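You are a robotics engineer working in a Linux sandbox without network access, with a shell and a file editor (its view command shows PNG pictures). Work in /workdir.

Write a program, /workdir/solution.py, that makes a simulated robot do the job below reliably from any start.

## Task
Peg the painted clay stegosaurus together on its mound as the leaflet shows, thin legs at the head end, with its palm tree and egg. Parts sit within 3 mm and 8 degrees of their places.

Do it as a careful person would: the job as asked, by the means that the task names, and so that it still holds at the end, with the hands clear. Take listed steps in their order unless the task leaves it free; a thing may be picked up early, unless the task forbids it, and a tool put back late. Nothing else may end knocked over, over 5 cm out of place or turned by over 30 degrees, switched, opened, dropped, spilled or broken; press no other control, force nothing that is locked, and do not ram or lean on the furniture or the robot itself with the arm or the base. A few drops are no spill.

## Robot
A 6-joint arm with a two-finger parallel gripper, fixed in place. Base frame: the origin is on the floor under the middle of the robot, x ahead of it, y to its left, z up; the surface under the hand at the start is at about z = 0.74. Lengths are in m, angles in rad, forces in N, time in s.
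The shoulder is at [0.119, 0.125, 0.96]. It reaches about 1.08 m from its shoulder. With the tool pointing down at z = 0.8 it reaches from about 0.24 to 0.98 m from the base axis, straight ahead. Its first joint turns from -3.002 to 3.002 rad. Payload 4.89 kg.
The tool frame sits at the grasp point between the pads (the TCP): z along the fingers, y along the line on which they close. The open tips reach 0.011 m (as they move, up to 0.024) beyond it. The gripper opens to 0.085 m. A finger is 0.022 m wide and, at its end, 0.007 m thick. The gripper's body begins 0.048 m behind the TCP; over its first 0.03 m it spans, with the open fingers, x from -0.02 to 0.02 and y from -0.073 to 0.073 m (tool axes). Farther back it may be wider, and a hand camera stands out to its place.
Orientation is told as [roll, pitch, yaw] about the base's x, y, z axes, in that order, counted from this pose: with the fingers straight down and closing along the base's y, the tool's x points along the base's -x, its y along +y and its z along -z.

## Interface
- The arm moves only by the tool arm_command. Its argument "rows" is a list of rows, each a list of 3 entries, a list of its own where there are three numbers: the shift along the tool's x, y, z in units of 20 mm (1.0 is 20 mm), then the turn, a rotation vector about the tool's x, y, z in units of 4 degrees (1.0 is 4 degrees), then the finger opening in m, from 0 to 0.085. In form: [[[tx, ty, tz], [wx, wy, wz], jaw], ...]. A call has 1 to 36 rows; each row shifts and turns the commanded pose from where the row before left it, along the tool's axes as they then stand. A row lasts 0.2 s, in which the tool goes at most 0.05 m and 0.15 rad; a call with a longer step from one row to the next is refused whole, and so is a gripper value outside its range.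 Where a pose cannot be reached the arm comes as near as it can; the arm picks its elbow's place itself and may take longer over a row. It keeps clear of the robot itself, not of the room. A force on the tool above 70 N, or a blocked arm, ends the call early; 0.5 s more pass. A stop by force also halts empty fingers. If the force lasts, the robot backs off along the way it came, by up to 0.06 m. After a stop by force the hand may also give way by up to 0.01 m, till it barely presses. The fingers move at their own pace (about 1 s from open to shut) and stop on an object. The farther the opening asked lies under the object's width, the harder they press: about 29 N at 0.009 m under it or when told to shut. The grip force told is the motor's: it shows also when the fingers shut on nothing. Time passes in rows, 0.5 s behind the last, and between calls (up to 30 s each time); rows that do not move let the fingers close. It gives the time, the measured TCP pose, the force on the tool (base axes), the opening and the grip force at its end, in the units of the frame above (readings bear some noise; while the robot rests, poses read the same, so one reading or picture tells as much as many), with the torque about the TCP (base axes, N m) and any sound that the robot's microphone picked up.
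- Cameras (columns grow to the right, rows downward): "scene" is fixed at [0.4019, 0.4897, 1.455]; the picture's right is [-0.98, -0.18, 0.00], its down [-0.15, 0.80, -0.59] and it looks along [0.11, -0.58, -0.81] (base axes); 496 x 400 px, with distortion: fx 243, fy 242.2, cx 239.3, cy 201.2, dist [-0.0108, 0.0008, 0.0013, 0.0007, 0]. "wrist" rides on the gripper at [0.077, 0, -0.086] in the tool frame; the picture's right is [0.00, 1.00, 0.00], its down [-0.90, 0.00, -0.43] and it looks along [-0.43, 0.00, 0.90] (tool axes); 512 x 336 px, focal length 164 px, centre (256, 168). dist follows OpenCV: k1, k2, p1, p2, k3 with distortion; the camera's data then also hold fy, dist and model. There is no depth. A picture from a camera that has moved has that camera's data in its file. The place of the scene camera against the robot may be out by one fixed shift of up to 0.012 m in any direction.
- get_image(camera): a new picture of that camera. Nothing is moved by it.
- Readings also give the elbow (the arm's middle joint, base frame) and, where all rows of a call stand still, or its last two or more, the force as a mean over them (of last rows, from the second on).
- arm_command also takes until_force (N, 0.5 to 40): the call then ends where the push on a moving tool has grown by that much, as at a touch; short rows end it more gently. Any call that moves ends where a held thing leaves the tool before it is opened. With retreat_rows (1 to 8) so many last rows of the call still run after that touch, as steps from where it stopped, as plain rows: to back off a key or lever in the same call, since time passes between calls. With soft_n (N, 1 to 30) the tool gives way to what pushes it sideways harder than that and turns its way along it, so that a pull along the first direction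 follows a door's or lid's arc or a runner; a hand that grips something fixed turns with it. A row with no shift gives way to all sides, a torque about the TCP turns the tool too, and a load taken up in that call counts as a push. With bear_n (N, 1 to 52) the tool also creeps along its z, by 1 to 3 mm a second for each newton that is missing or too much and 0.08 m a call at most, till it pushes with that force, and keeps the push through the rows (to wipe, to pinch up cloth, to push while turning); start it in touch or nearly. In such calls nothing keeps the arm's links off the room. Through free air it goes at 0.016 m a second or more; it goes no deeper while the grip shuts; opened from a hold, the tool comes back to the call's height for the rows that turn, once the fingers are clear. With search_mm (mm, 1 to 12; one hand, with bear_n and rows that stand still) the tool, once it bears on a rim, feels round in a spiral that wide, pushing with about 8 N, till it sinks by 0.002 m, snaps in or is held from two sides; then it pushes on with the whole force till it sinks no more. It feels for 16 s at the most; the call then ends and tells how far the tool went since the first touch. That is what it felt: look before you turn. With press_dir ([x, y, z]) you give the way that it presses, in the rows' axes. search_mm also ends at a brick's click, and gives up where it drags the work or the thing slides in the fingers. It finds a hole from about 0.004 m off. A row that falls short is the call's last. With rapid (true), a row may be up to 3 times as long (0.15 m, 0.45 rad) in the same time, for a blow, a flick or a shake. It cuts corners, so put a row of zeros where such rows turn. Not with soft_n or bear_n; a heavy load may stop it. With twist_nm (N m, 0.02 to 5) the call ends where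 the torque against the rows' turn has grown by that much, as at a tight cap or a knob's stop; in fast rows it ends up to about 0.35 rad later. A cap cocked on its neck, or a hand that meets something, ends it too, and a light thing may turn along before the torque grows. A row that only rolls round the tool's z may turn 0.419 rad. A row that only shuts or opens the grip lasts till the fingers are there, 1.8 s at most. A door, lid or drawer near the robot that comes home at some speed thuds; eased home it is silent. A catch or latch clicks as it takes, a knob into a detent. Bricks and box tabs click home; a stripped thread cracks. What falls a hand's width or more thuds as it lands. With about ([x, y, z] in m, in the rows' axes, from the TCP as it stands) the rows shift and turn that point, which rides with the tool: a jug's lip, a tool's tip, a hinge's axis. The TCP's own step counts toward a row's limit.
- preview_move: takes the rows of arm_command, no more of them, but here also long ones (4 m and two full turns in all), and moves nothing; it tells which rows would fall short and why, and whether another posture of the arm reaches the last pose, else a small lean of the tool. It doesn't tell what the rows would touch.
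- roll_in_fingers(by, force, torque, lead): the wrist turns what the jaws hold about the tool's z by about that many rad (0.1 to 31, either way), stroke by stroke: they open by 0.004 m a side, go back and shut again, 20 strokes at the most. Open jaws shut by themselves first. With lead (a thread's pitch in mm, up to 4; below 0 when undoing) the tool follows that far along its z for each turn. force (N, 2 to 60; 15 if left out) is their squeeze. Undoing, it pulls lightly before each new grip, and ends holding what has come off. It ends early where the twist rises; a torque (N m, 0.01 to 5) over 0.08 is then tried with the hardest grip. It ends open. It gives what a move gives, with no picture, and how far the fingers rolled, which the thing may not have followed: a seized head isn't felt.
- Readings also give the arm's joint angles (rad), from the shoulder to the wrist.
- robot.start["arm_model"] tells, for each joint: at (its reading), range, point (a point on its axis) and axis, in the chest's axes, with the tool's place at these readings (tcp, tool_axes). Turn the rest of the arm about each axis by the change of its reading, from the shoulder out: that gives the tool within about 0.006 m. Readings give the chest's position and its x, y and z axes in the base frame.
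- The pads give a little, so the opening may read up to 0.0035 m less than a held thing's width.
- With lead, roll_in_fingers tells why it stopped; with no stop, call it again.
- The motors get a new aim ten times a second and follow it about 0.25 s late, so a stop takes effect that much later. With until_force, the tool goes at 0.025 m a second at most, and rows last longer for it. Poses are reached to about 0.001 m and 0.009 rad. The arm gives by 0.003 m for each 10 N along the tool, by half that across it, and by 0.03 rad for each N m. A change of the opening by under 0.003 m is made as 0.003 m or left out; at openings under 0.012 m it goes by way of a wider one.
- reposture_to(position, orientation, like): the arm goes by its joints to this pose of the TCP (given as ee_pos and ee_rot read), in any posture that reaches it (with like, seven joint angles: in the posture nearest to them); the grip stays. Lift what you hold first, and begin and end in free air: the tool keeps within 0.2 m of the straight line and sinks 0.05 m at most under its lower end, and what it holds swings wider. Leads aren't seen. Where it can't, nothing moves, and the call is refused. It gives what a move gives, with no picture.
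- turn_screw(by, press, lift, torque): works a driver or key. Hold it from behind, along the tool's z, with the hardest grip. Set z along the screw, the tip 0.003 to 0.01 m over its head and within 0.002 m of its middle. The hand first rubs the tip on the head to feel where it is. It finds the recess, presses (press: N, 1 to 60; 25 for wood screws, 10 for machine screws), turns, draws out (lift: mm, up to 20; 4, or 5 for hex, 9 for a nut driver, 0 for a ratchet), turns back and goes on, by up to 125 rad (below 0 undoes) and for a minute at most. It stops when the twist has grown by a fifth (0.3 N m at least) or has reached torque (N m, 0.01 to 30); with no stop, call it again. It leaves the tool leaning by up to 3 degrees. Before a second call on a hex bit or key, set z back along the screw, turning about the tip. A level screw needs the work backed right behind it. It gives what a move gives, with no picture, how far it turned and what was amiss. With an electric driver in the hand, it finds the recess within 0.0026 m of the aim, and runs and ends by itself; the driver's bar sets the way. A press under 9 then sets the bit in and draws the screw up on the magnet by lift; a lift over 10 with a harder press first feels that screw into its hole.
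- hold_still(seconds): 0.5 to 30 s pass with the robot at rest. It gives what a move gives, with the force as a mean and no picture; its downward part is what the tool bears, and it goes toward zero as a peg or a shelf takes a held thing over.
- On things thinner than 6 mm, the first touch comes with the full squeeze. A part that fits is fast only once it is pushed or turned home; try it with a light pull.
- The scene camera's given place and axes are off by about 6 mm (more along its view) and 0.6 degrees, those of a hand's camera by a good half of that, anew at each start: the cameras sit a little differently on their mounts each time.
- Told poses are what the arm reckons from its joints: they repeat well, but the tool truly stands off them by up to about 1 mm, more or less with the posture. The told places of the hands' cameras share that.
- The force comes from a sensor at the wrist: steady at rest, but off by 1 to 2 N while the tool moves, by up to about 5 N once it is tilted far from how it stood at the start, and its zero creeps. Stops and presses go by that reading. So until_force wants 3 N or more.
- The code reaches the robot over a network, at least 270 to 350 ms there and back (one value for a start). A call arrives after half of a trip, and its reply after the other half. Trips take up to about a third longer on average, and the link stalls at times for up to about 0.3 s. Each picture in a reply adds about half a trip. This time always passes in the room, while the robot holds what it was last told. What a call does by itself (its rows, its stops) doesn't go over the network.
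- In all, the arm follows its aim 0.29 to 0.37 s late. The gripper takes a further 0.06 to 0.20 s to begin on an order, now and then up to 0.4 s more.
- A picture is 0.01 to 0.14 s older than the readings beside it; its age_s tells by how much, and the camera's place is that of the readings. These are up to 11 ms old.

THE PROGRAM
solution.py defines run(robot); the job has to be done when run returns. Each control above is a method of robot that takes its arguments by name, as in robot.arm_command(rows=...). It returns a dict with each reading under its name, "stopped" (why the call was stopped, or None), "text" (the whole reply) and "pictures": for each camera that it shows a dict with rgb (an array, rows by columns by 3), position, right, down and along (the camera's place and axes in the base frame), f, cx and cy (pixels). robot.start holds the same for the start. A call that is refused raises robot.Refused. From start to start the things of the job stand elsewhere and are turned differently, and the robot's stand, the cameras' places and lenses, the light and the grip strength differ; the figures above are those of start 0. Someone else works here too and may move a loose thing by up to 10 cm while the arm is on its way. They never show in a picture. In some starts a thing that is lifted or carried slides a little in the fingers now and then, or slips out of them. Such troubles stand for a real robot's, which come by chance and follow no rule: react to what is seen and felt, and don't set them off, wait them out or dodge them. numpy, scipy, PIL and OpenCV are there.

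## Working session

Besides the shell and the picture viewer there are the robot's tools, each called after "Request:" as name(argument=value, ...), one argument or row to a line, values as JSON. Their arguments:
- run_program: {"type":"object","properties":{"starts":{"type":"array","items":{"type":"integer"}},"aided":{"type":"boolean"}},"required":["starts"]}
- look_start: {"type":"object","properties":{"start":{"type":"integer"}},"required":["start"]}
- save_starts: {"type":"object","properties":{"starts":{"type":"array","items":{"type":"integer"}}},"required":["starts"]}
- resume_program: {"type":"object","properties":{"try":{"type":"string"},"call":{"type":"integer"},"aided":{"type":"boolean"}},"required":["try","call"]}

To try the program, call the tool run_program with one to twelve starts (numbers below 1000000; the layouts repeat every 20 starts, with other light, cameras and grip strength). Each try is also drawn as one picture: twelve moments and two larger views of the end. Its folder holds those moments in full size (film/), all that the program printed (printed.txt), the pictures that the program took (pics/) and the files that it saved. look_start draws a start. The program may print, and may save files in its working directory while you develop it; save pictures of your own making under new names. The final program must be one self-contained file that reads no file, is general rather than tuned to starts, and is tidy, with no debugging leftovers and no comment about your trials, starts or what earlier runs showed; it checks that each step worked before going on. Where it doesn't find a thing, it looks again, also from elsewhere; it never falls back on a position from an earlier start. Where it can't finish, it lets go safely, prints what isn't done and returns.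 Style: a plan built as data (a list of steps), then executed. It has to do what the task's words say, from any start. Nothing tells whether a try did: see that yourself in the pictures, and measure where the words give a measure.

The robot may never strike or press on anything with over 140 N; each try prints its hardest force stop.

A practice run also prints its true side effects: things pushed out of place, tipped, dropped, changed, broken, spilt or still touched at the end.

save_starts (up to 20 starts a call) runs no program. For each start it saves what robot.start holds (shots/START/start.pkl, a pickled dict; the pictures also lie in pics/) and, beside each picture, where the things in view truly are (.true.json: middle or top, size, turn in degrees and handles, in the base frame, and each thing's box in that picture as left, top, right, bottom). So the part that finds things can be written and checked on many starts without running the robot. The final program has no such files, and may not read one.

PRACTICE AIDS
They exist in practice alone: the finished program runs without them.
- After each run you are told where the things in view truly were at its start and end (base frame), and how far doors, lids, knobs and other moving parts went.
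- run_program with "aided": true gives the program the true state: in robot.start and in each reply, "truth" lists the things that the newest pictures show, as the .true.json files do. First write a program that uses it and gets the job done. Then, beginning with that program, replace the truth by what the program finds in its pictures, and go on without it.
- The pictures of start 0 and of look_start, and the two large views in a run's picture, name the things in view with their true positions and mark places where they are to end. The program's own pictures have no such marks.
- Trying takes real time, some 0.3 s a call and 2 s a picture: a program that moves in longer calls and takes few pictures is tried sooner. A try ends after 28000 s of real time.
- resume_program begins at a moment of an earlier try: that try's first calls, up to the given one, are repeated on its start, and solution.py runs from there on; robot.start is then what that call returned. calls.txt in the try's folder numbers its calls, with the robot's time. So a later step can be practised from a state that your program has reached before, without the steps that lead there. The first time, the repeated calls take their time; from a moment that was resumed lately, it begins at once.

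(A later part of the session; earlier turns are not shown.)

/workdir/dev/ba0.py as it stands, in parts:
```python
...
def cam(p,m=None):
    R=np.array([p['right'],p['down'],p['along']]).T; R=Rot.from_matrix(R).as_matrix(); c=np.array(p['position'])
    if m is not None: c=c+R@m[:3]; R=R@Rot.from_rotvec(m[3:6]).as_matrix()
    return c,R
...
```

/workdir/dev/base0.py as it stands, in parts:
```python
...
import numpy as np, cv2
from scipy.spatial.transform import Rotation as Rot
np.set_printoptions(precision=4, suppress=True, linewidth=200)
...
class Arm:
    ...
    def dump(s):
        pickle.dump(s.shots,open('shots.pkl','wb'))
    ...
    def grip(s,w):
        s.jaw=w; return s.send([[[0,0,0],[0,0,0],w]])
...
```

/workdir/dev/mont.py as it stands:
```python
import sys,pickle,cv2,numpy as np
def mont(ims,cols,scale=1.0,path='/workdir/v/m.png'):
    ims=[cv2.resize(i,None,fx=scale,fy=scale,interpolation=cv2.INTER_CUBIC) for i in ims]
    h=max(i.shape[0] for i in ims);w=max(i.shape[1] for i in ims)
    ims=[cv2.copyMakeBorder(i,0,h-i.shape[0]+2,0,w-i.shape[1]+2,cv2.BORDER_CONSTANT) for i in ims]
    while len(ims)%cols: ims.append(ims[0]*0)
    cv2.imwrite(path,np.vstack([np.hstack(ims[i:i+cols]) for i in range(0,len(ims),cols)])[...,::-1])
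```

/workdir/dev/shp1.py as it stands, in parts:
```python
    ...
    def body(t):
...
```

View /workdir/v/a.png

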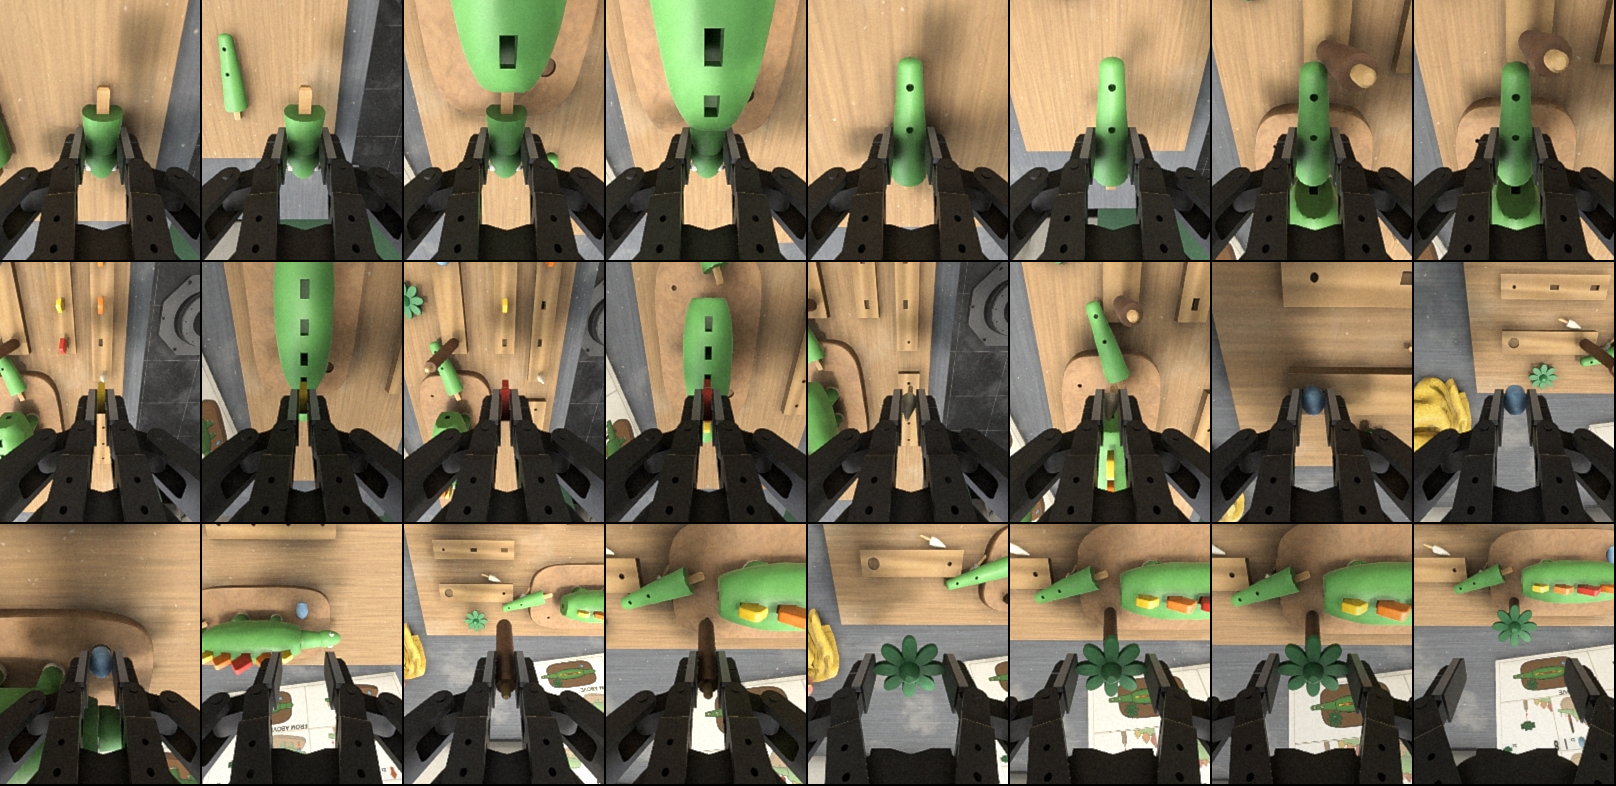

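```bash
cd /workdir
mkdir -p src; cat > src/a_geom.py <<'EOF'
"""Peg the clay stegosaurus together on its mound, in the order of the leaflet.

The wrist camera is first calibrated on the holes of the mound. Parts are found by their paint and
measured by fitting outline models to the pictures. PLAN lists the steps; each one is picked,
measured in the hand, pegged in under a force guard, let go and checked by eye.
"""
from collections import namedtuple
from itertools import combinations, permutations, product

import cv2
import numpy as np
from scipy.optimize import least_squares
from scipy.spatial.transform import Rotation

MM = 0.001
DEG = np.pi / 180
X, Y, Z = np.eye(3)


# ---------------------------------------------------------------------------------------------
# Poses: 4 x 4 matrices, metres and radians
# ---------------------------------------------------------------------------------------------

def pose(place=(0, 0, 0), axes=np.eye(3)):
    T = np.eye(4)
    T[:3, :3], T[:3, 3] = axes, place
    return T


def turn(vector, about=(0, 0, 0)):
    """The rotation by this rotation vector about a point."""
    R = Rotation.from_rotvec(vector).as_matrix()
    return pose(np.asarray(about) - R @ about, R)


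def flat_pose(x, y, z, yaw):
    return pose((x, y, z)) @ turn(Z * yaw)


def inverse(T):
    return pose(-T[:3, :3].T @ T[:3, 3], T[:3, :3].T)


def apply(T, points):
    return np.asarray(points) @ T[:3, :3].T + T[:3, 3]


def unit(vector):
    return vector / np.linalg.norm(vector)


def rotvec(T):
    return Rotation.from_matrix(T[:3, :3]).as_rotvec()


def heading(T):
    return np.arctan2(T[1, 0], T[0, 0])


def angle_between(a, b):
    return np.arccos(np.clip(a @ b, -1, 1))


def swing(a, b):
    """The shortest rotation vector that takes direction a to direction b."""
    axis = np.cross(a, b)
    size = np.linalg.norm(axis)
    return axis / size * angle_between(a, b) if size > 1e-9 else np.zeros(3)


def ramp(value, zero, one):
    return np.clip((value - zero) / (one - zero), 0, 1)

EOF
cat > src/b_kit.py <<'EOF'

# ---------------------------------------------------------------------------------------------
# The kit. Sizes are in mm. A part's frame has its origin at the foot, x toward the head, z up.
# ---------------------------------------------------------------------------------------------

MOUND_HEIGHT = 20 * MM
RACK_HEIGHT = 14 * MM
BOARD_THICKNESS = 12 * MM
TABLE_GUESS = 0.74

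Piece = namedtuple("Piece", "paint points normal", defaults=[None])


def lathe(profile, count=24):
    """Points of a round solid, from (z, radius) pairs."""
    angles = np.arange(count) * 2 * np.pi / count
    return np.array([[r * np.cos(a), r * np.sin(a), z] for z, r in profile for a in angles]) * MM


def loft(sections, power=2.0, count=40):
    """Points of a flat-bellied solid, from (x, half width, half height, middle height) sections."""
    angles = np.arange(count) * 2 * np.pi / count
    ring = np.c_[np.cos(angles), np.sin(angles)]
    ring = np.sign(ring) * abs(ring) ** (2 / power)
    return np.array([[x, w * a, max(0, z + h * b)] for x, w, h, z in sections for a, b in ring]) * MM


def block(xs, ys, zs):
    return np.array(list(product(xs, ys, zs)), float) * MM


def round_hole(x, y, z, radius):
    return Piece("hole", lathe([(z, radius)], 16) + np.array([x, y, 0]) * MM, Z)


class Kind:
    """A sort of part: convex pieces, how it stands at the start, and where it is gripped.

    symmetry: the turns about z that leave it the same (0 for a round part).
    stand: the height of its foot over the board. sunk: how deep it stands in its rack.
    grip: the point between the pads, the width there, and how far the tips reach past that point.
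    """

    def __init__(self, name, pieces, symmetry=1, stand=0.0, grip=((0, 0, 0), 0, 0)):
        self.name, self.pieces, self.symmetry = name, pieces, symmetry
        self.paint = pieces[0].paint
        self.stand = stand * MM
        self.sunk = RACK_HEIGHT - self.stand if stand else 0.0
        self.grip_point, self.width, self.overlap = np.array(grip[0]) * MM, grip[1] * MM, grip[2] * MM
        self.solids = [piece.points for piece in pieces if piece.paint != "hole"]
        self.points = np.vstack(self.solids)
        self.middle = (self.points.min(0) + self.points.max(0)) / 2
        self.skin = np.vstack([skin_points(points) for points in self.solids])


def skin_points(points, gap=2.5 * MM):
    """Points spread over the surface of a convex solid, about a gap apart."""
    faces = points[ConvexHull(points, qhull_options="QJ").simplices]
    spread = []
    for a, b, c in faces:
        n = int(max(np.linalg.norm(b - a), np.linalg.norm(c - a), np.linalg.norm(c - b)) / gap) + 1
        i, j = np.triu_indices(n + 1)
        spread.append(a + np.outer(i / n, b - a) + np.outer((j - i) / n, c - a))
    spread = np.vstack(spread)
    return spread[np.unique(np.round(spread / gap), axis=0, return_index=True)[1]]


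def leg_kind(name, radius):
    return Kind(name, [
        Piece("green", lathe([(18.3, radius - 0.17), (44.5, radius - 0.68), (46, radius - 1.68)], 32)),
        Piece(None, lathe([(12, radius), (17, radius)])),
        Piece(None, lathe([(0, 1.8), (1.5, 2.6), (12, 2.6)], 12)),
        Piece("peg", lathe([(46, 2.6), (54.5, 2.6), (56, 1.7)], 12)),
    ], symmetry=0, stand=2, grip=((0, 0, 30), 2 * radius, 12))


def plate_kind(paint, half_width, waist, top):
    outline = [(5.5, 15), (half_width, waist - 1), (half_width, waist + 1), (1.2, top)]
    blade = np.vstack([block((-x, x), (-3.2, 3.2), [z]) for x, z in outline])
    return Kind(paint + " plate", [Piece(paint, blade), Piece(paint, block((-5.7, 5.7), (-2.6, 2.6), (0, 16)))],
                symmetry=2, stand=2, grip=((0, 0, waist), 7, waist - 19.5))


def body_kind():
    half = [(0, 28, 41.3), (22, 27.8, 40.5), (40, 25.9, 39), (54, 23.3, 34), (64, 20.4, 29.8), (71.7, 16.5, 24)]
    pieces = [Piece("green", loft([(s * x, w, h, 15.7) for x, w, h in half for s in (-1, 1) if x or s > 0], 2.38))]
    for x, z, slope in [(-52, 50.4, 2.1), (-27, 55.4, 0.75), (0, 56.6, 0), (27, 55.4, -0.75), (52, 50.4, -2.1)]:
        rim = np.vstack([block([x + s * 6.1], (-3.03, 3.03), [z + s * slope]) for s in (-1, 1)])
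        pieces.append(Piece("hole", rim, Z))
    pieces += [Piece("hole", block([s * 71.7], (-4, 4), (10, 18)), s * X) for s in (-1, 1)]
    return Kind("body", pieces, symmetry=2, grip=((0, 0, 22), 57, 10))


def crown_kind():
    angles = np.arange(16) * np.pi / 8
    leaf = np.array([[17.85 + 8.8 * np.cos(a), 5.2 * np.sin(a), z] for a in angles for z in (11.4, 15.8)]) * MM
    pieces = [Piece("green", apply(turn(Z * k * np.pi / 4), leaf)) for k in range(8)]
    return Kind("palm crown", pieces + [Piece("green", lathe([(0, 8.4), (20, 8), (26, 3)]))],
                symmetry=8, grip=((0, 0, 13.5), 54, 8.5))


THIN_LEG = leg_kind("thin leg", 10)
THICK_LEG = leg_kind("thick leg", 13)
BODY = body_kind()
HEAD = Kind("head", [
    Piece("green", loft([(0, 14.76, 15.6, 10.72), (31.3, 11.59, 12.17, 10.84)])),
    Piece("green", loft([(29.3, 11.83, 11.18, 9.67), (34.3, 13.55, 13.06, 9.89), (41.3, 13.69, 13.69, 9.6),
                         (49.3, 11.64, 12.32, 9.64), (56.3, 9.34, 9.33, 9.19), (61.3, 5.28, 5.43, 9.51),
                         (63, 2, 1.8, 9.57)])),
    Piece("peg", block((-17.3, 0), (-4, 4), (7.8, 15.8))),
], grip=((27, 0, 10.5), 26, 7.5))
TAIL = Kind("tail", [
    Piece("green", loft([(0, 14.87, 15.7, 10.4), (-30.8, 12.84, 13.33, 9), (-62.8, 9.97, 11.97, 7.78),
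                         (-88.8, 7.54, 8.44, 7.06), (-91.1, 5.53, 6.21, 7)])),
    Piece("peg", block((0, 17.5), (-4, 4), (7.3, 15.3))),
    round_hole(-48, 0, 20.7, 2.06), round_hole(-76, 0, 16.6, 2.06),
], grip=((-30, 0, 9.5), 26, 7))
YELLOW_PLATE = plate_kind("yellow", 9.5, 24.3, 35.3)
ORANGE_PLATE = plate_kind("orange", 11.1, 26.5, 40.2)
RED_PLATE = plate_kind("red", 12.5, 29.6, 47.2)
SPIKE = Kind("tail spike", [
    Piece("cream", lathe([(17.2, 5), (20, 6.2), (26, 5.9), (34, 4), (43.5, 0.8)], 20)),
    Piece("peg", lathe([(0, 1.1), (1.2, 1.8), (17, 1.8)], 12)),
], symmetry=0, stand=1, grip=((0, 0, 22.5), 12, 5.5))
EGG = Kind("egg", [
    Piece("blue", lathe([(0, 2), (2, 5.3), (6, 8.5), (11, 9.7), (17, 9.6), (22, 7.7), (25.5, 5.2), (27.8, 1)], 32)),
], symmetry=0, stand=7, grip=((0, 0, 13), 20, 3))
TRUNK = Kind("palm trunk", [
    Piece("bark", lathe([(12, 8.6), (60, 7.9), (110.5, 6.85)])),
    Piece(None, lathe([(0, 2), (1.5, 3), (12, 3)], 12)),
    Piece("peg", lathe([(111, 3.2), (119, 3.2), (121, 2)], 12)),
], symmetry=0, stand=2, grip=((0, 0, 90), 15.2, 8))
CROWN = crown_kind()

# The mound's frame lies on its top, amid the four leg holes; the egg's hollow is at the head end.
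MOUND_HOLES = np.array([[30, 15.5, 0], [30, -15.5, 0], [-30, 15.5, 0], [-30, -15.5, 0], [-82, -43, 0]]) * MM
MOUND_OUTLINE = np.array([[128 * np.sign(np.cos(a)) * abs(np.cos(a)) ** 0.5,
                           72 * np.sign(np.sin(a)) * abs(np.sin(a)) ** 0.5, z]
                          for a in np.arange(40) * np.pi / 20 for z in (-20, 0)]) * MM
MOUND = Kind("mound", [Piece(None, MOUND_OUTLINE), round_hole(75, 41, 0, 9)]
             + [round_hole(x, y, 0, 2.8) for x, y, _ in MOUND_HOLES / MM])

# What the kit holds, in the order in which it is told apart: large things first.
CONTENTS = [BODY, TAIL, HEAD, CROWN, THICK_LEG, THICK_LEG, THIN_LEG, THIN_LEG, TRUNK, EGG, RED_PLATE,
            ORANGE_PLATE, ORANGE_PLATE, YELLOW_PLATE, YELLOW_PLATE, SPIKE, SPIKE]

EOF
sed -i 's/^from scipy.spatial.transform import Rotation/from scipy.spatial import ConvexHull\nfrom scipy.spatial.transform import Rotation/' src/a_geom.py
cat > src/c_hand.py <<'EOF'

# ---------------------------------------------------------------------------------------------
# The hand, as boxes in the tool frame
# ---------------------------------------------------------------------------------------------

DOWN = pose(axes=np.diag([-1.0, 1.0, -1.0]))
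WIDE_OPEN = 0.085


def tip_reach(opening):
    """How far the finger tips stand beyond the tool point."""
    return 0.024 - 0.057 * (1 - np.sqrt(1 - ((opening / 2 - 0.0063) / 0.057) ** 2))


def finger_boxes(opening):
    """Pads, finger links and palm, each as its low and its high corner."""
    tip, inner = tip_reach(opening) / MM, opening / 2 / MM
    boxes = [[(-20, -73, -80), (20, 73, -48)]]
    for half_depth, near, far, low, high in [
            (11, inner, inner + 7.5, tip - 38, tip),
            (11, inner + 6, inner + 14, tip - 38, tip - 17),
            (19.5, max(inner - 6, 3), inner + 20, tip - 52, tip - 38),
            (19.5, max(inner - 16, 3), min(inner + 45, 75), -50, tip - 50)]:
        boxes += [[(-half_depth, near, low), (half_depth, far, high)],
                  [(-half_depth, -far, low), (half_depth, -near, high)]]
    return np.array(boxes) * MM


WRIST_BOXES = np.array([[(-39, -48, -135), (39, 48, -72)], [(-52, -52, -300), (52, 52, -135)],
                        [(30, -24, -125), (102, 24, -76)]]) * MM


def hand_boxes(opening):
    return np.concatenate([finger_boxes(opening), WRIST_BOXES])


def box_clearance(boxes, points):
    """The least distance of any point from any box; below 0 where one lies inside."""
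    if len(points) == 0:
        return np.inf
    gaps = np.maximum(boxes[:, None, 0] - points, points - boxes[:, None, 1])
    return (np.linalg.norm(np.maximum(gaps, 0), axis=2) + np.minimum(gaps.max(2), 0)).min()


def box_corners(boxes):
    return np.array([corner for box in boxes for corner in product(*box.T)])

EOF
cat > src/d_vision.py <<'EOF'

# ---------------------------------------------------------------------------------------------
# Pictures
# ---------------------------------------------------------------------------------------------

# How much a pixel looks like each paint, from log(R/G), log(G/B) and its brightest channel.
PAINTS = {
    "green": lambda a, b, v: ramp(a, -0.03, -0.12) * ramp(b, 0.02, 0.11),
    "blue": lambda a, b, v: ramp(a, -0.03, -0.09) * ramp(b, 0.08, 0.02) * ramp(v, 50, 80),
    "red": lambda a, b, v: ramp(a, 0.33, 0.5) * ramp(a - 1.6 * b, 0, 0.15),
    "orange": lambda a, b, v: (ramp(a + b, 0.72, 0.97) * ramp(a - 0.36 * b, 0, 0.08)
                               * ramp(1.6 * b - a, 0, 0.15) * ramp(v, 60, 100)),
    "yellow": lambda a, b, v: (ramp(b, 0.42, 0.6) * ramp(0.36 * b - a, 0, 0.08)
                               * ramp(a, -0.12, -0.05) * ramp(v, 45, 80)),
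    "cream": lambda a, b, v: ramp(a + b, 0.42, 0.32) * ramp(a + b, 0.06, 0.14) * ramp(a, -0.05, 0) * ramp(v, 55, 85),
    "bark": lambda a, b, v: ramp(a, 0.22, 0.3) * ramp(v, 150, 115),
    "wood": lambda a, b, v: ramp(a, 0.03, 0.08) * ramp(b, 0.12, 0.18) * ramp(b, 0.6, 0.5) * ramp(v, 90, 120),
}
WOOD_TINT = np.array([0.205, 0.275])
EDGE_OFFSETS = np.arange(-9, 9.01, 0.5)
EDGE_METRIC = np.array([[0.2, 0.2, 0.2], [1, -1, 0], [0, 0.7, -0.7]], np.float32).T


def sample(image, uv):
    """The image at these pixel places (an array of rows by columns by 2)."""
    uv = np.clip(uv, -1e4, 1e4).astype(np.float32)
    return cv2.remap(image, uv[..., 0], uv[..., 1], cv2.INTER_LINEAR)


def told_camera_pose(picture):
    axes = np.array([picture["right"], picture["down"], picture["along"]], float).T
    return pose(picture["position"], Rotation.from_matrix(axes).as_matrix())


class Camera:
    """The wrist camera: its told place on the tool, and the error of that which calibration finds."""

    def __init__(self, mount):
        self.mount = mount
        self.error = np.eye(4)
        self.tint = np.zeros(2)

    def place_on_tool(self):
        return self.mount @ self.error


class View:
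    """One wrist picture, with the pose of the tool and the opening of the fingers."""

    def __init__(self, picture, camera, opening):
        self.camera, self.opening = camera, opening
        self.rgb = np.asarray(picture["rgb"], np.float32)
        self.size = np.array(self.rgb.shape[1::-1])
        self.focal = np.array([picture["f"], picture.get("fy", picture["f"])])
        self.centre = np.array([picture["cx"], picture["cy"]]) - 0.5
        self.told = told_camera_pose(picture)
        self.tool = self.told @ inverse(camera.mount)
        soft = cv2.GaussianBlur(self.rgb, (0, 0), 0.6) + 6
        self.chroma = np.log(soft[..., :2] / soft[..., 1:])
        self.bright = soft.max(2)
        self.masks = {}

    @property
    def eye(self):
        return self.told @ self.camera.error

    def paint(self, name):
        if name not in self.masks:
            a, b = np.moveaxis(self.chroma - self.camera.tint, 2, 0)
            self.masks[name] = PAINTS[name](a, b, self.bright).astype(np.float32)
        return self.masks[name]

    def project(self, points, eye=None):
        q = apply(inverse(self.eye if eye is None else eye), points)
        return q[..., :2] / np.maximum(q[..., 2:], MM) * self.focal + self.centre

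    def on_plane(self, uv, z):
        """Where the rays of these pixels meet the level plane at height z."""
        eye = self.eye
        rays = np.c_[(uv - self.centre) / self.focal, np.ones(len(uv))] @ eye[:3, :3].T
        return eye[:3, 3] + rays * ((z - eye[2, 3]) / np.minimum(rays[:, 2], -1e-3))[:, None]

    def sees(self, points, margin=8):
        """Which points lie in the picture and not behind the hand."""
        uv = self.project(points)
        inside = ((uv > margin) & (uv < self.size - 1 - margin)).all(1)
        start = self.camera.place_on_tool()[:3, 3]
        rays = apply(inverse(self.tool), points) - start
        rays[abs(rays) < 1e-9] = 1e-9
        for low, high in finger_boxes(self.opening):
            a, b = (low - start) / rays, (high - start) / rays
            enter, leave = np.minimum(a, b).max(1), np.maximum(a, b).min(1)
            inside &= ~((enter < leave) & (enter < 0.985) & (leave > 0))
        return inside

    def cover(self, solids, grow=0):
        """The mask of the pixels that these convex solids take up."""
        mask = np.zeros(self.rgb.shape[:2], np.uint8)
        for points in solids:
            if apply(inverse(self.eye), points)[:, 2].min() > 5 * MM:
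                hull = cv2.convexHull(np.round(self.project(points) * 8).astype(np.int32))
                cv2.fillConvexPoly(mask, hull, 1, shift=3)
        return cv2.dilate(mask, np.ones((2 * grow + 1, 2 * grow + 1), np.uint8))

    def hand_mask(self):
        boxes = finger_boxes(self.opening)
        return self.cover([apply(self.tool, box_corners([box])) for box in boxes], grow=3)

    def edges(self, uv, normals, paint, reach):
        """Search along each normal for the paint's edge: its offset, a weight, and if all is paint."""
        lines = uv[:, None] + EDGE_OFFSETS[None, :, None] * normals[:, None]
        colours = sample(self.rgb, lines)
        offsets = EDGE_OFFSETS[4:-4]
        blind = np.zeros(len(uv), bool)
        if paint == "hole":
            light = colours.sum(2) + 15
            gate = ramp(1 - light[:, 1:-7] / light[:, 7:-1], 0.15, 0.4)
        elif paint == "peg":
            wooden = ramp(sample(self.chroma[..., 0], lines), 0.04, 0.12)
            gate = 0.7 * wooden[:, 1:-7]
        else:
            member = sample(self.paint(paint), lines)
            gate = np.clip(member[:, :-8] - member[:, 8:], 0, 1)
            middle = len(EDGE_OFFSETS) // 2
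            blind = member[:, middle - 4:middle + 8].min(1) > 0.5
        slope = np.linalg.norm((colours[:, 6:-2] - colours[:, 2:-6]) @ EDGE_METRIC, axis=2)
        peak = np.zeros(slope.shape, bool)
        peak[:, 1:-1] = (slope[:, 1:-1] >= slope[:, :-2]) & (slope[:, 1:-1] > slope[:, 2:])
        score = gate * slope * peak * np.exp(-0.5 * (offsets / reach) ** 2) * (abs(offsets) <= 2 * reach)
        best, row = np.clip(score.argmax(1), 1, len(offsets) - 2), np.arange(len(uv))
        before, top, after = slope[row, best - 1], slope[row, best], slope[row, best + 1]
        fine = np.clip(0.5 * (before - after) / np.minimum(before - 2 * top + after, -1e-6), -0.5, 0.5)
        weights = gate[row, best] * ramp(top, 5, 20) * (score[row, best] > 0)
        return offsets[best] + 0.5 * fine, weights, blind

    def dark_spots(self):
        """The middles of the small dark spots that lie on wood or clay."""
        light = self.rgb.max(2)
        around = cv2.medianBlur(light.astype(np.uint8), 15).astype(np.float32)
        wooden = cv2.blur(self.paint("wood"), (15, 15))
        dark = np.clip(1 - light / np.maximum(around, 30), 0, 1)
        count, labels, stats, _ = cv2.connectedComponentsWithStats((dark > 0.27).astype(np.uint8))
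        spots = []
        for label in range(1, count):
            left, top, width, height, area = stats[label]
            if not 3 <= area <= 160 or max(width, height) > 2.2 * min(width, height) + 1 or min(left, top) < 2:
                continue
            window = np.s_[top - 1:top + height + 1, left - 1:left + width + 1]
            near = cv2.dilate((labels[window] == label).astype(np.uint8), np.ones((3, 3), np.uint8))
            weights = ramp(dark[window], 0.1, 0.6) * near
            if wooden[window].mean() > 0.45:
                v, u = np.indices(weights.shape)
                spots.append(np.array([(weights * u).sum(), (weights * v).sum()]) / weights.sum() + (left - 1, top - 1))
        return np.array(spots).reshape(-1, 2)


# ---------------------------------------------------------------------------------------------
# Measuring a part: its outline is fitted to the edges in the pictures
# ---------------------------------------------------------------------------------------------

Fit = namedtuple("Fit", "pose support seen error")


def hull_sides(corners):
    """The sides of a convex polygon: their vectors, lengths and outward normals."""
    sides = np.roll(corners, -1, 0) - corners
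    lengths = np.maximum(np.linalg.norm(sides, axis=1), 1e-9)
    return sides, lengths, np.c_[sides[:, 1], -sides[:, 0]] / lengths[:, None]


def outline(view, kind, T, floor):
    """Per piece: the paint, the points of its visible outline, their pixels and their normals."""
    eye = view.eye
    hulls = []
    for piece in kind.pieces:
        points = apply(T, piece.points)
        if (points - eye[:3, 3]).dot(eye[:3, 2]).min() < 0.015:
            continue
        if piece.paint == "hole" and (T[:3, :3] @ piece.normal) @ unit(eye[:3, 3] - points.mean(0)) < 0.45:
            continue
        uv = view.project(points)
        order = cv2.convexHull(uv.astype(np.float32), returnPoints=False)[:, 0]
        hulls.append((piece.paint, points[order], uv[order]) + hull_sides(uv[order]))
    for index, (paint, points, corners, sides, lengths, normals) in enumerate(hulls):
        if paint is None or lengths.sum() > 3000:
            continue
        ends = np.cumsum(lengths)
        along = np.arange(0.3, ends[-1], 1.5)
        side = np.searchsorted(ends, along)
        share = (1 - (ends[side] - along) / lengths[side])[:, None]
        spots = points[side] * (1 - share) + np.roll(points, -1, 0)[side] * share
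        uv, normal = view.project(spots), normals[side]
        keep = view.sees(spots) & (spots[:, 2] > floor)
        for other, (other_paint, other_points, other_corners, _, _, other_normals) in enumerate(hulls):
            if other == index or "hole" in (paint, other_paint):
                continue
            outside = ((uv + 1.5 * normal) @ other_normals.T - (other_corners * other_normals).sum(1)).max(1) > 0
            if paint == "peg":
                nearer = np.linalg.norm(spots - eye[:3, 3], axis=1) < np.linalg.norm(
                    other_points - eye[:3, 3], axis=1).min() + 2 * MM
                outside |= nearer
            keep &= outside
        if keep.any():
            yield paint, spots[keep], uv[keep], normal[keep]


def fit(kind, guess, views, spread, frame=None, floor=-np.inf, reaches=(3, 2, 1.2, 1.2), in_hand=False):
    """The pose that best explains the pictures.

    spread: how far it may be from the guess, in mm along and degrees about the axes of the frame.
    in_hand: poses are told in the tool's frame, so that pictures from different places agree.
    """
    frame = pose(apply(guess, kind.middle)) if frame is None else frame
    prior = 1 / (np.array(spread, float) * np.repeat([MM, DEG], 3)) ** 2
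    change = np.zeros(6)

    def moved():
        return frame @ pose(change[:3]) @ turn(change[3:]) @ inverse(frame) @ guess

    for reach in reaches:
        T, found = moved(), []
        for view in views:
            base = view.tool if in_hand else np.eye(4)
            for paint, spots, uv, normal in outline(view, kind, base @ T, floor):
                offsets, weights, blind = view.edges(uv, normal, paint, reach)
                found.append((view, base, apply(inverse(base @ T), spots), uv + offsets[:, None] * normal,
                              normal, weights, blind, np.full(len(uv), paint != "peg")))
        if not found:
            return Fit(guess, 0.0, 0, np.inf)
        weights, blind, painted = (np.concatenate([item[k] for item in found]) for k in (5, 6, 7))
        trust = weights / 0.3 ** 2 / max(1.0, weights.sum() / (14 * len(views)))
        for _ in range(3):
            T, misses, slopes = moved(), [], []
            for view, base, spots, target, normal, *_ in found:
                eye, axes = view.eye, base @ frame
                world = apply(base @ T, spots)
                q = apply(inverse(eye), world)
                pull = normal * view.focal / q[:, 2:]
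                pull = np.c_[pull, -(pull * q[:, :2]).sum(1) / q[:, 2]] @ eye[:3, :3].T @ axes[:3, :3]
                misses.append(((view.project(world) - target) * normal).sum(1))
                slopes.append(np.c_[pull, np.cross(apply(inverse(axes), world) - change[:3], pull)])
            miss, slope = np.concatenate(misses), np.vstack(slopes)
            robust = trust / (1 + (miss / (0.4 * reach)) ** 2)
            change -= np.linalg.solve(slope.T @ (slope * robust[:, None]) + np.diag(prior),
                                      slope.T @ (robust * miss) + prior * change)
    agrees = (weights > 0.15) & (abs(miss) < 1.0) & painted
    counted = max((painted & (agrees | ~blind)).sum(), 0.5 * painted.sum(), 1)
    error = np.sqrt(np.mean(miss[agrees] ** 2)) if agrees.any() else np.inf
    return Fit(moved(), agrees.sum() / counted, int(painted.sum()), error)


# ---------------------------------------------------------------------------------------------
# Finding things: pictures are laid on a level plane and matched with footprints
# ---------------------------------------------------------------------------------------------

class Area:
    """A level rectangle, as a grid of cells."""

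    def __init__(self, frame, half_size, cell=1.5 * MM):
        self.frame, self.half_size, self.cell = frame, np.asarray(half_size), cell
        xs, ys = (np.arange(-half, half, cell) for half in half_size)
        x, y = np.meshgrid(xs, ys)
        self.points = apply(frame, np.dstack([x, y, np.zeros_like(x)]))

    def lay(self, view, image, z):
        """An image of this view, as it falls on the area at height z."""
        points = self.points.copy()
        points[..., 2] = z
        return sample(image, view.project(points))

    def holds(self, point, margin=0.0):
        return (abs(apply(inverse(self.frame), point)[:2]) < self.half_size + margin).all()


def find_board(view):
    """The largest wooden patch at table height, as an Area; None if there is none."""
    z = TABLE_GUESS + BOARD_THICKNESS
    area = Area(pose((*view.tool[:2, 3], z)), (0.45, 0.65), 4 * MM)
    wood = (area.lay(view, view.paint("wood"), z) > 0.5).astype(np.uint8)
    wood = cv2.morphologyEx(wood, cv2.MORPH_OPEN, np.ones((3, 3), np.uint8))
    wood = cv2.morphologyEx(wood, cv2.MORPH_CLOSE, np.ones((3, 3), np.uint8))
    count, labels, stats, _ = cv2.connectedComponentsWithStats(wood)
    if count < 2 or stats[1:, 4].max() * area.cell ** 2 < 0.05:
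        return None
    patch = area.points[labels == 1 + stats[1:, 4].argmax()][:, :2]
    middle, size, angle = cv2.minAreaRect(patch.astype(np.float32))
    yaw = angle * DEG + (np.pi / 2 if size[0] > size[1] else 0)
    yaw = (yaw + np.pi / 2) % np.pi - np.pi / 2
    return Area(flat_pose(*middle, z, yaw), np.sort(size) / 2)


def wood_tint(view, board):
    """The camera's colour cast, from the board's wood."""
    z = board.frame[2, 3]
    wood = (board.lay(view, view.paint("wood"), z) > 0.9) & (board.lay(view, view.rgb.max(2), z) < 240)
    if wood.sum() < 500:
        return np.zeros(2)
    return np.clip(np.median(board.lay(view, view.chroma, z)[wood], axis=0) - WOOD_TINT, -0.08, 0.08)


def find_mound(view, z):
    """The mound's pose, from the pattern of its five peg holes near height z; None if unseen."""
    spots = view.on_plane(view.dark_spots(), z)
    seen, holes = spots[:, 0] + 1j * spots[:, 1], MOUND_HOLES[:, 0] + 1j * MOUND_HOLES[:, 1]
    best = (3 * MM, None, None)
    for first, last in permutations(seen, 2):
        factor = (last - first) / (holes[4] - holes[0])
        if abs(abs(factor) - 1) < 0.15:
            misses = abs((first + (holes - holes[0]) * factor)[:, None] - seen).min(1)
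            if misses.max() < best[0]:
                best = (misses.max(), first - holes[0] * factor, factor)
    _, middle, factor = best
    if middle is None:
        return None
    eye = view.eye[:3, 3]
    return flat_pose(*(eye + ([middle.real, middle.imag, z] - eye) / abs(factor)), np.angle(factor))


def calibrate(camera, views, mound):
    """Set the camera's error from pictures of the mound's holes; give the mound's pose and the misfit."""
    spots = [view.dark_spots() for view in views]
    state = np.r_[np.zeros(6), mound[:3, 3], heading(mound)]

    def expected(state, view):
        eye = view.told @ pose(state[:3]) @ turn(state[3:6])
        return view.project(apply(flat_pose(*state[6:]), MOUND_HOLES), eye)

    def misses(state, pairs):
        pixels = [(expected(state, view)[holes] - uv).ravel() / 0.2 for view, holes, uv in pairs]
        return np.concatenate(pixels + [state[:3] / (3 * MM), state[3:6] / (0.4 * DEG)])

    for slack in (16, 3):
        pairs = []
        for view, seen in zip(views, spots):
            wanted = expected(state, view)
            shifts = (seen[None] - wanted[:, None]).reshape(-1, 2)
            shifts = shifts[np.linalg.norm(shifts, axis=1) < slack]
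            if len(shifts):
                gaps = np.linalg.norm(wanted[None, :, None] + shifts[:, None, None] - seen, axis=3)
                gaps = gaps[np.minimum(gaps.min(2), 3).sum(1).argmin()]
                holes = np.flatnonzero(gaps.min(1) < 2.5)
                if len(holes) >= 3:
                    pairs.append((view, holes, seen[gaps.argmin(1)[holes]]))
        if len(pairs) < 4:
            return None, np.inf
        result = least_squares(misses, state, args=(pairs,), loss="soft_l1", x_scale=MM)
        state = result.x
    camera.error = pose(state[:3]) @ turn(state[3:6])
    return flat_pose(*state[6:]), 0.2 * np.median(abs(result.fun[:-6]))


def footprint(kind, T, floor, cell):
    """A pattern that answers 1 to the painted footprint of a part at this pose, its middle at the centre."""
    middle = apply(T, kind.middle)
    shapes = [apply(T, piece.points) for piece in kind.pieces if piece.paint == kind.paint]
    shapes = [(points[points[:, 2] > floor] - middle)[:, :2] / cell for points in shapes]
    half = int(max(abs(points).max() for points in shapes if len(points))) + 7
    inside = np.zeros((2 * half + 1, 2 * half + 1), np.uint8)
    for points in shapes:
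        if len(points):
            cv2.fillConvexPoly(inside, cv2.convexHull(np.round((points + half) * 8).astype(np.int32)), 1, shift=3)
    distance = cv2.distanceTransform(1 - inside, cv2.DIST_L2, 3)
    ring = (distance > 1.5) & (distance < 6)
    return (inside / inside.sum() - ring / ring.sum()).astype(np.float32)


def propose(kind, rest, floor, area, views, taken, count):
    """Likely poses of a part that lies like rest, but anywhere in the area and turned any way.

    taken: per view, the mask of the pixels that other things take up.
    """
    heights = np.concatenate([apply(rest, piece.points)[:, 2] for piece in kind.pieces if piece.paint == kind.paint])
    low, high = max(heights.min(), floor), heights.max()
    levels = [(low + high) / 2] if high - low < 0.07 else np.linspace(low + 0.015, high - 0.015, 4)
    votes, voters = 0.0, 0.0
    for (view, blocked), z in product(zip(views, taken), levels):
        free = (1 - blocked).astype(np.float32)
        votes = votes + area.lay(view, view.paint(kind.paint) * free, z)
        voters = voters + area.lay(view, free, z)
    plan = (votes / np.maximum(voters, 0.7 * len(levels)) * (voters > 0.5)) ** 2
    upright = rest[2, 2] > 0.99
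    if upright and kind.symmetry == 0:
        yaws = [0.0]
    else:
        yaws = np.arange(0, 2 * np.pi / (kind.symmetry if upright else 1) - 1e-6, 11.25 * DEG)
    turned = [turn(Z * yaw) @ rest for yaw in yaws]
    scores = np.array([cv2.filter2D(plan, -1, footprint(kind, T, floor, area.cell), borderType=cv2.BORDER_CONSTANT)
                       for T in turned])
    best, poses = scores.max(0), []
    for _ in range(count):
        row, column = np.unravel_index(best.argmax(), best.shape)
        if best[row, column] < 0.12:
            break
        T = turn(Z * heading(area.frame)) @ turned[scores[:, row, column].argmax()]
        T[:2, 3] += area.points[row, column, :2] - apply(T, kind.middle)[:2]
        poses.append(T)
        cv2.circle(best, (int(column), int(row)), int(0.015 / area.cell), 0.0, -1)
    return poses

EOF
cat > dev/lib.sh <<'EOF'
cd /workdir; cat src/a_geom.py src/b_kit.py src/c_hand.py src/d_vision.py > dev/vis.py
EOF
sh dev/lib.sh; cat > dev/t1.py <<'EOF'
import pickle,time,sys
t=time.time()
from vis import *
from mont import mont
np.set_printoptions(precision=4,suppress=True,linewidth=200)
print('import',time.time()-t,[(k.name,len(k.skin)) for k in set(CONTENTS)|{MOUND}])
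B=pickle.load(open('/workdir/runs/005_start0/shots.pkl','rb')); D=pickle.load(open('/workdir/runs/006_start0/shots.pkl','rb')); A=pickle.load(open('/workdir/runs/003_start0/shots.pkl','rb'))
M=[inverse(pose(*s['ee']))@told_camera_pose(s['pic']) for s in B+D]
mount=pose(np.mean([m[:3,3] for m in M],0),Rotation.from_matrix([m[:3,:3] for m in M]).mean().as_matrix()); print(mount, np.std([m[:3,3] for m in M],0))
cam=Camera(mount)
v=View(A[0]['pic'],cam,.085); b=find_board(v); print(b.frame[:3,3],heading(b.frame),b.half_size, wood_tint(v,b))
vs=[View(s['pic'],cam,.085) for s in B[:3]+A[6:9]+[A[20],B[26]]]
for v in vs+[v]: m=find_mound(v,.772); print(None if m is None else (m[:3,3],heading(m)))
m,e=calibrate(cam,vs,find_mound(vs[0],.772)); print(m[:3,3],heading(m),e,cam.error[:3,3]*1e3,rotvec(cam.error)/DEG)
ims=[]
for s in (B[0],D[1],D[11],D[56]):
    v=View(s['pic'],cam,s['w']); im=cv2.resize(s['pic']['rgb'][150:,96:416],None,fx=2.5,fy=2.5,interpolation=cv2.INTER_CUBIC); im=np.clip(im*1.6,0,255).astype(np.uint8)
    for bx in finger_boxes(s['w']):
        uv=(v.project(apply(v.tool,box_corners([bx])))-[96,150]+.5)*2.5-.5
        cv2.polylines(im,[cv2.convexHull(np.round(uv).astype(np.int32))],True,(255,0,255),1)
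    ims.append(im)
mont(ims,2,1,'/workdir/v/a.png')
pickle.dump((mount,cam.error),open('/workdir/dev/cam0.pkl','wb'))
EOF
cd dev; python3 t1.py
```

```text
import 0.7916276454925537 [('palm crown', 830), ('thick leg', 944), ('egg', 282), ('mound', 13306), ('tail', 1513), ('thin leg', 692), ('palm trunk', 1075), ('red plate', 325), ('body', 5081), ('tail spike', 184), ('head', 1358), ('yellow plate', 228), ('orange plate', 266)]
[[ 0.0022 -0.9062 -0.4228  0.0722]
 [ 1.      0.0025 -0.0002  0.0033]
 [ 0.0013 -0.4228  0.9062 -0.0915]
 [ 0.      0.      0.      1.    ]] [0.0438 0.0333 0.0513]
[0.6923 0.1187 0.752 ] 0.0 [0.15 0.38] [-0.0122  0.0099]
None
(array([0.7395, 0.1189, 0.7726]), np.float64(1.56910317359486))
(array([0.7375, 0.1215, 0.7722]), np.float64(1.5705366332903283))
None
(array([0.7393, 0.1187, 0.7728]), np.float64(1.5698958170166235))
(array([0.7376, 0.1216, 0.7723]), np.float64(1.5705901859401699))
(array([0.7408, 0.1211, 0.7715]), np.float64(1.5745840592035518))
(array([0.7402, 0.1211, 0.7732]), np.float64(1.5750994674966872))
NoneTraceback (most recent call last):
  File "/workdir/dev/t1.py", line 14, in <module>
    m,e=calibrate(cam,vs,find_mound(vs[0],.772)); print(m[:3,3],heading(m),e,cam.error[:3,3]*1e3,rotvec(cam.error)/DEG)
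        ~~~~~~~~~^^^^^^^^^^^^^^^^^^^^^^^^^^^^^^^
  File "/workdir/dev/vis.py", line 589, in calibrate
    state = np.r_[np.zeros(6), mound[:3, 3], heading(mound)]
                               ~~~~~^^^^^^^
TypeError: 'NoneType' object is not subscriptable
```

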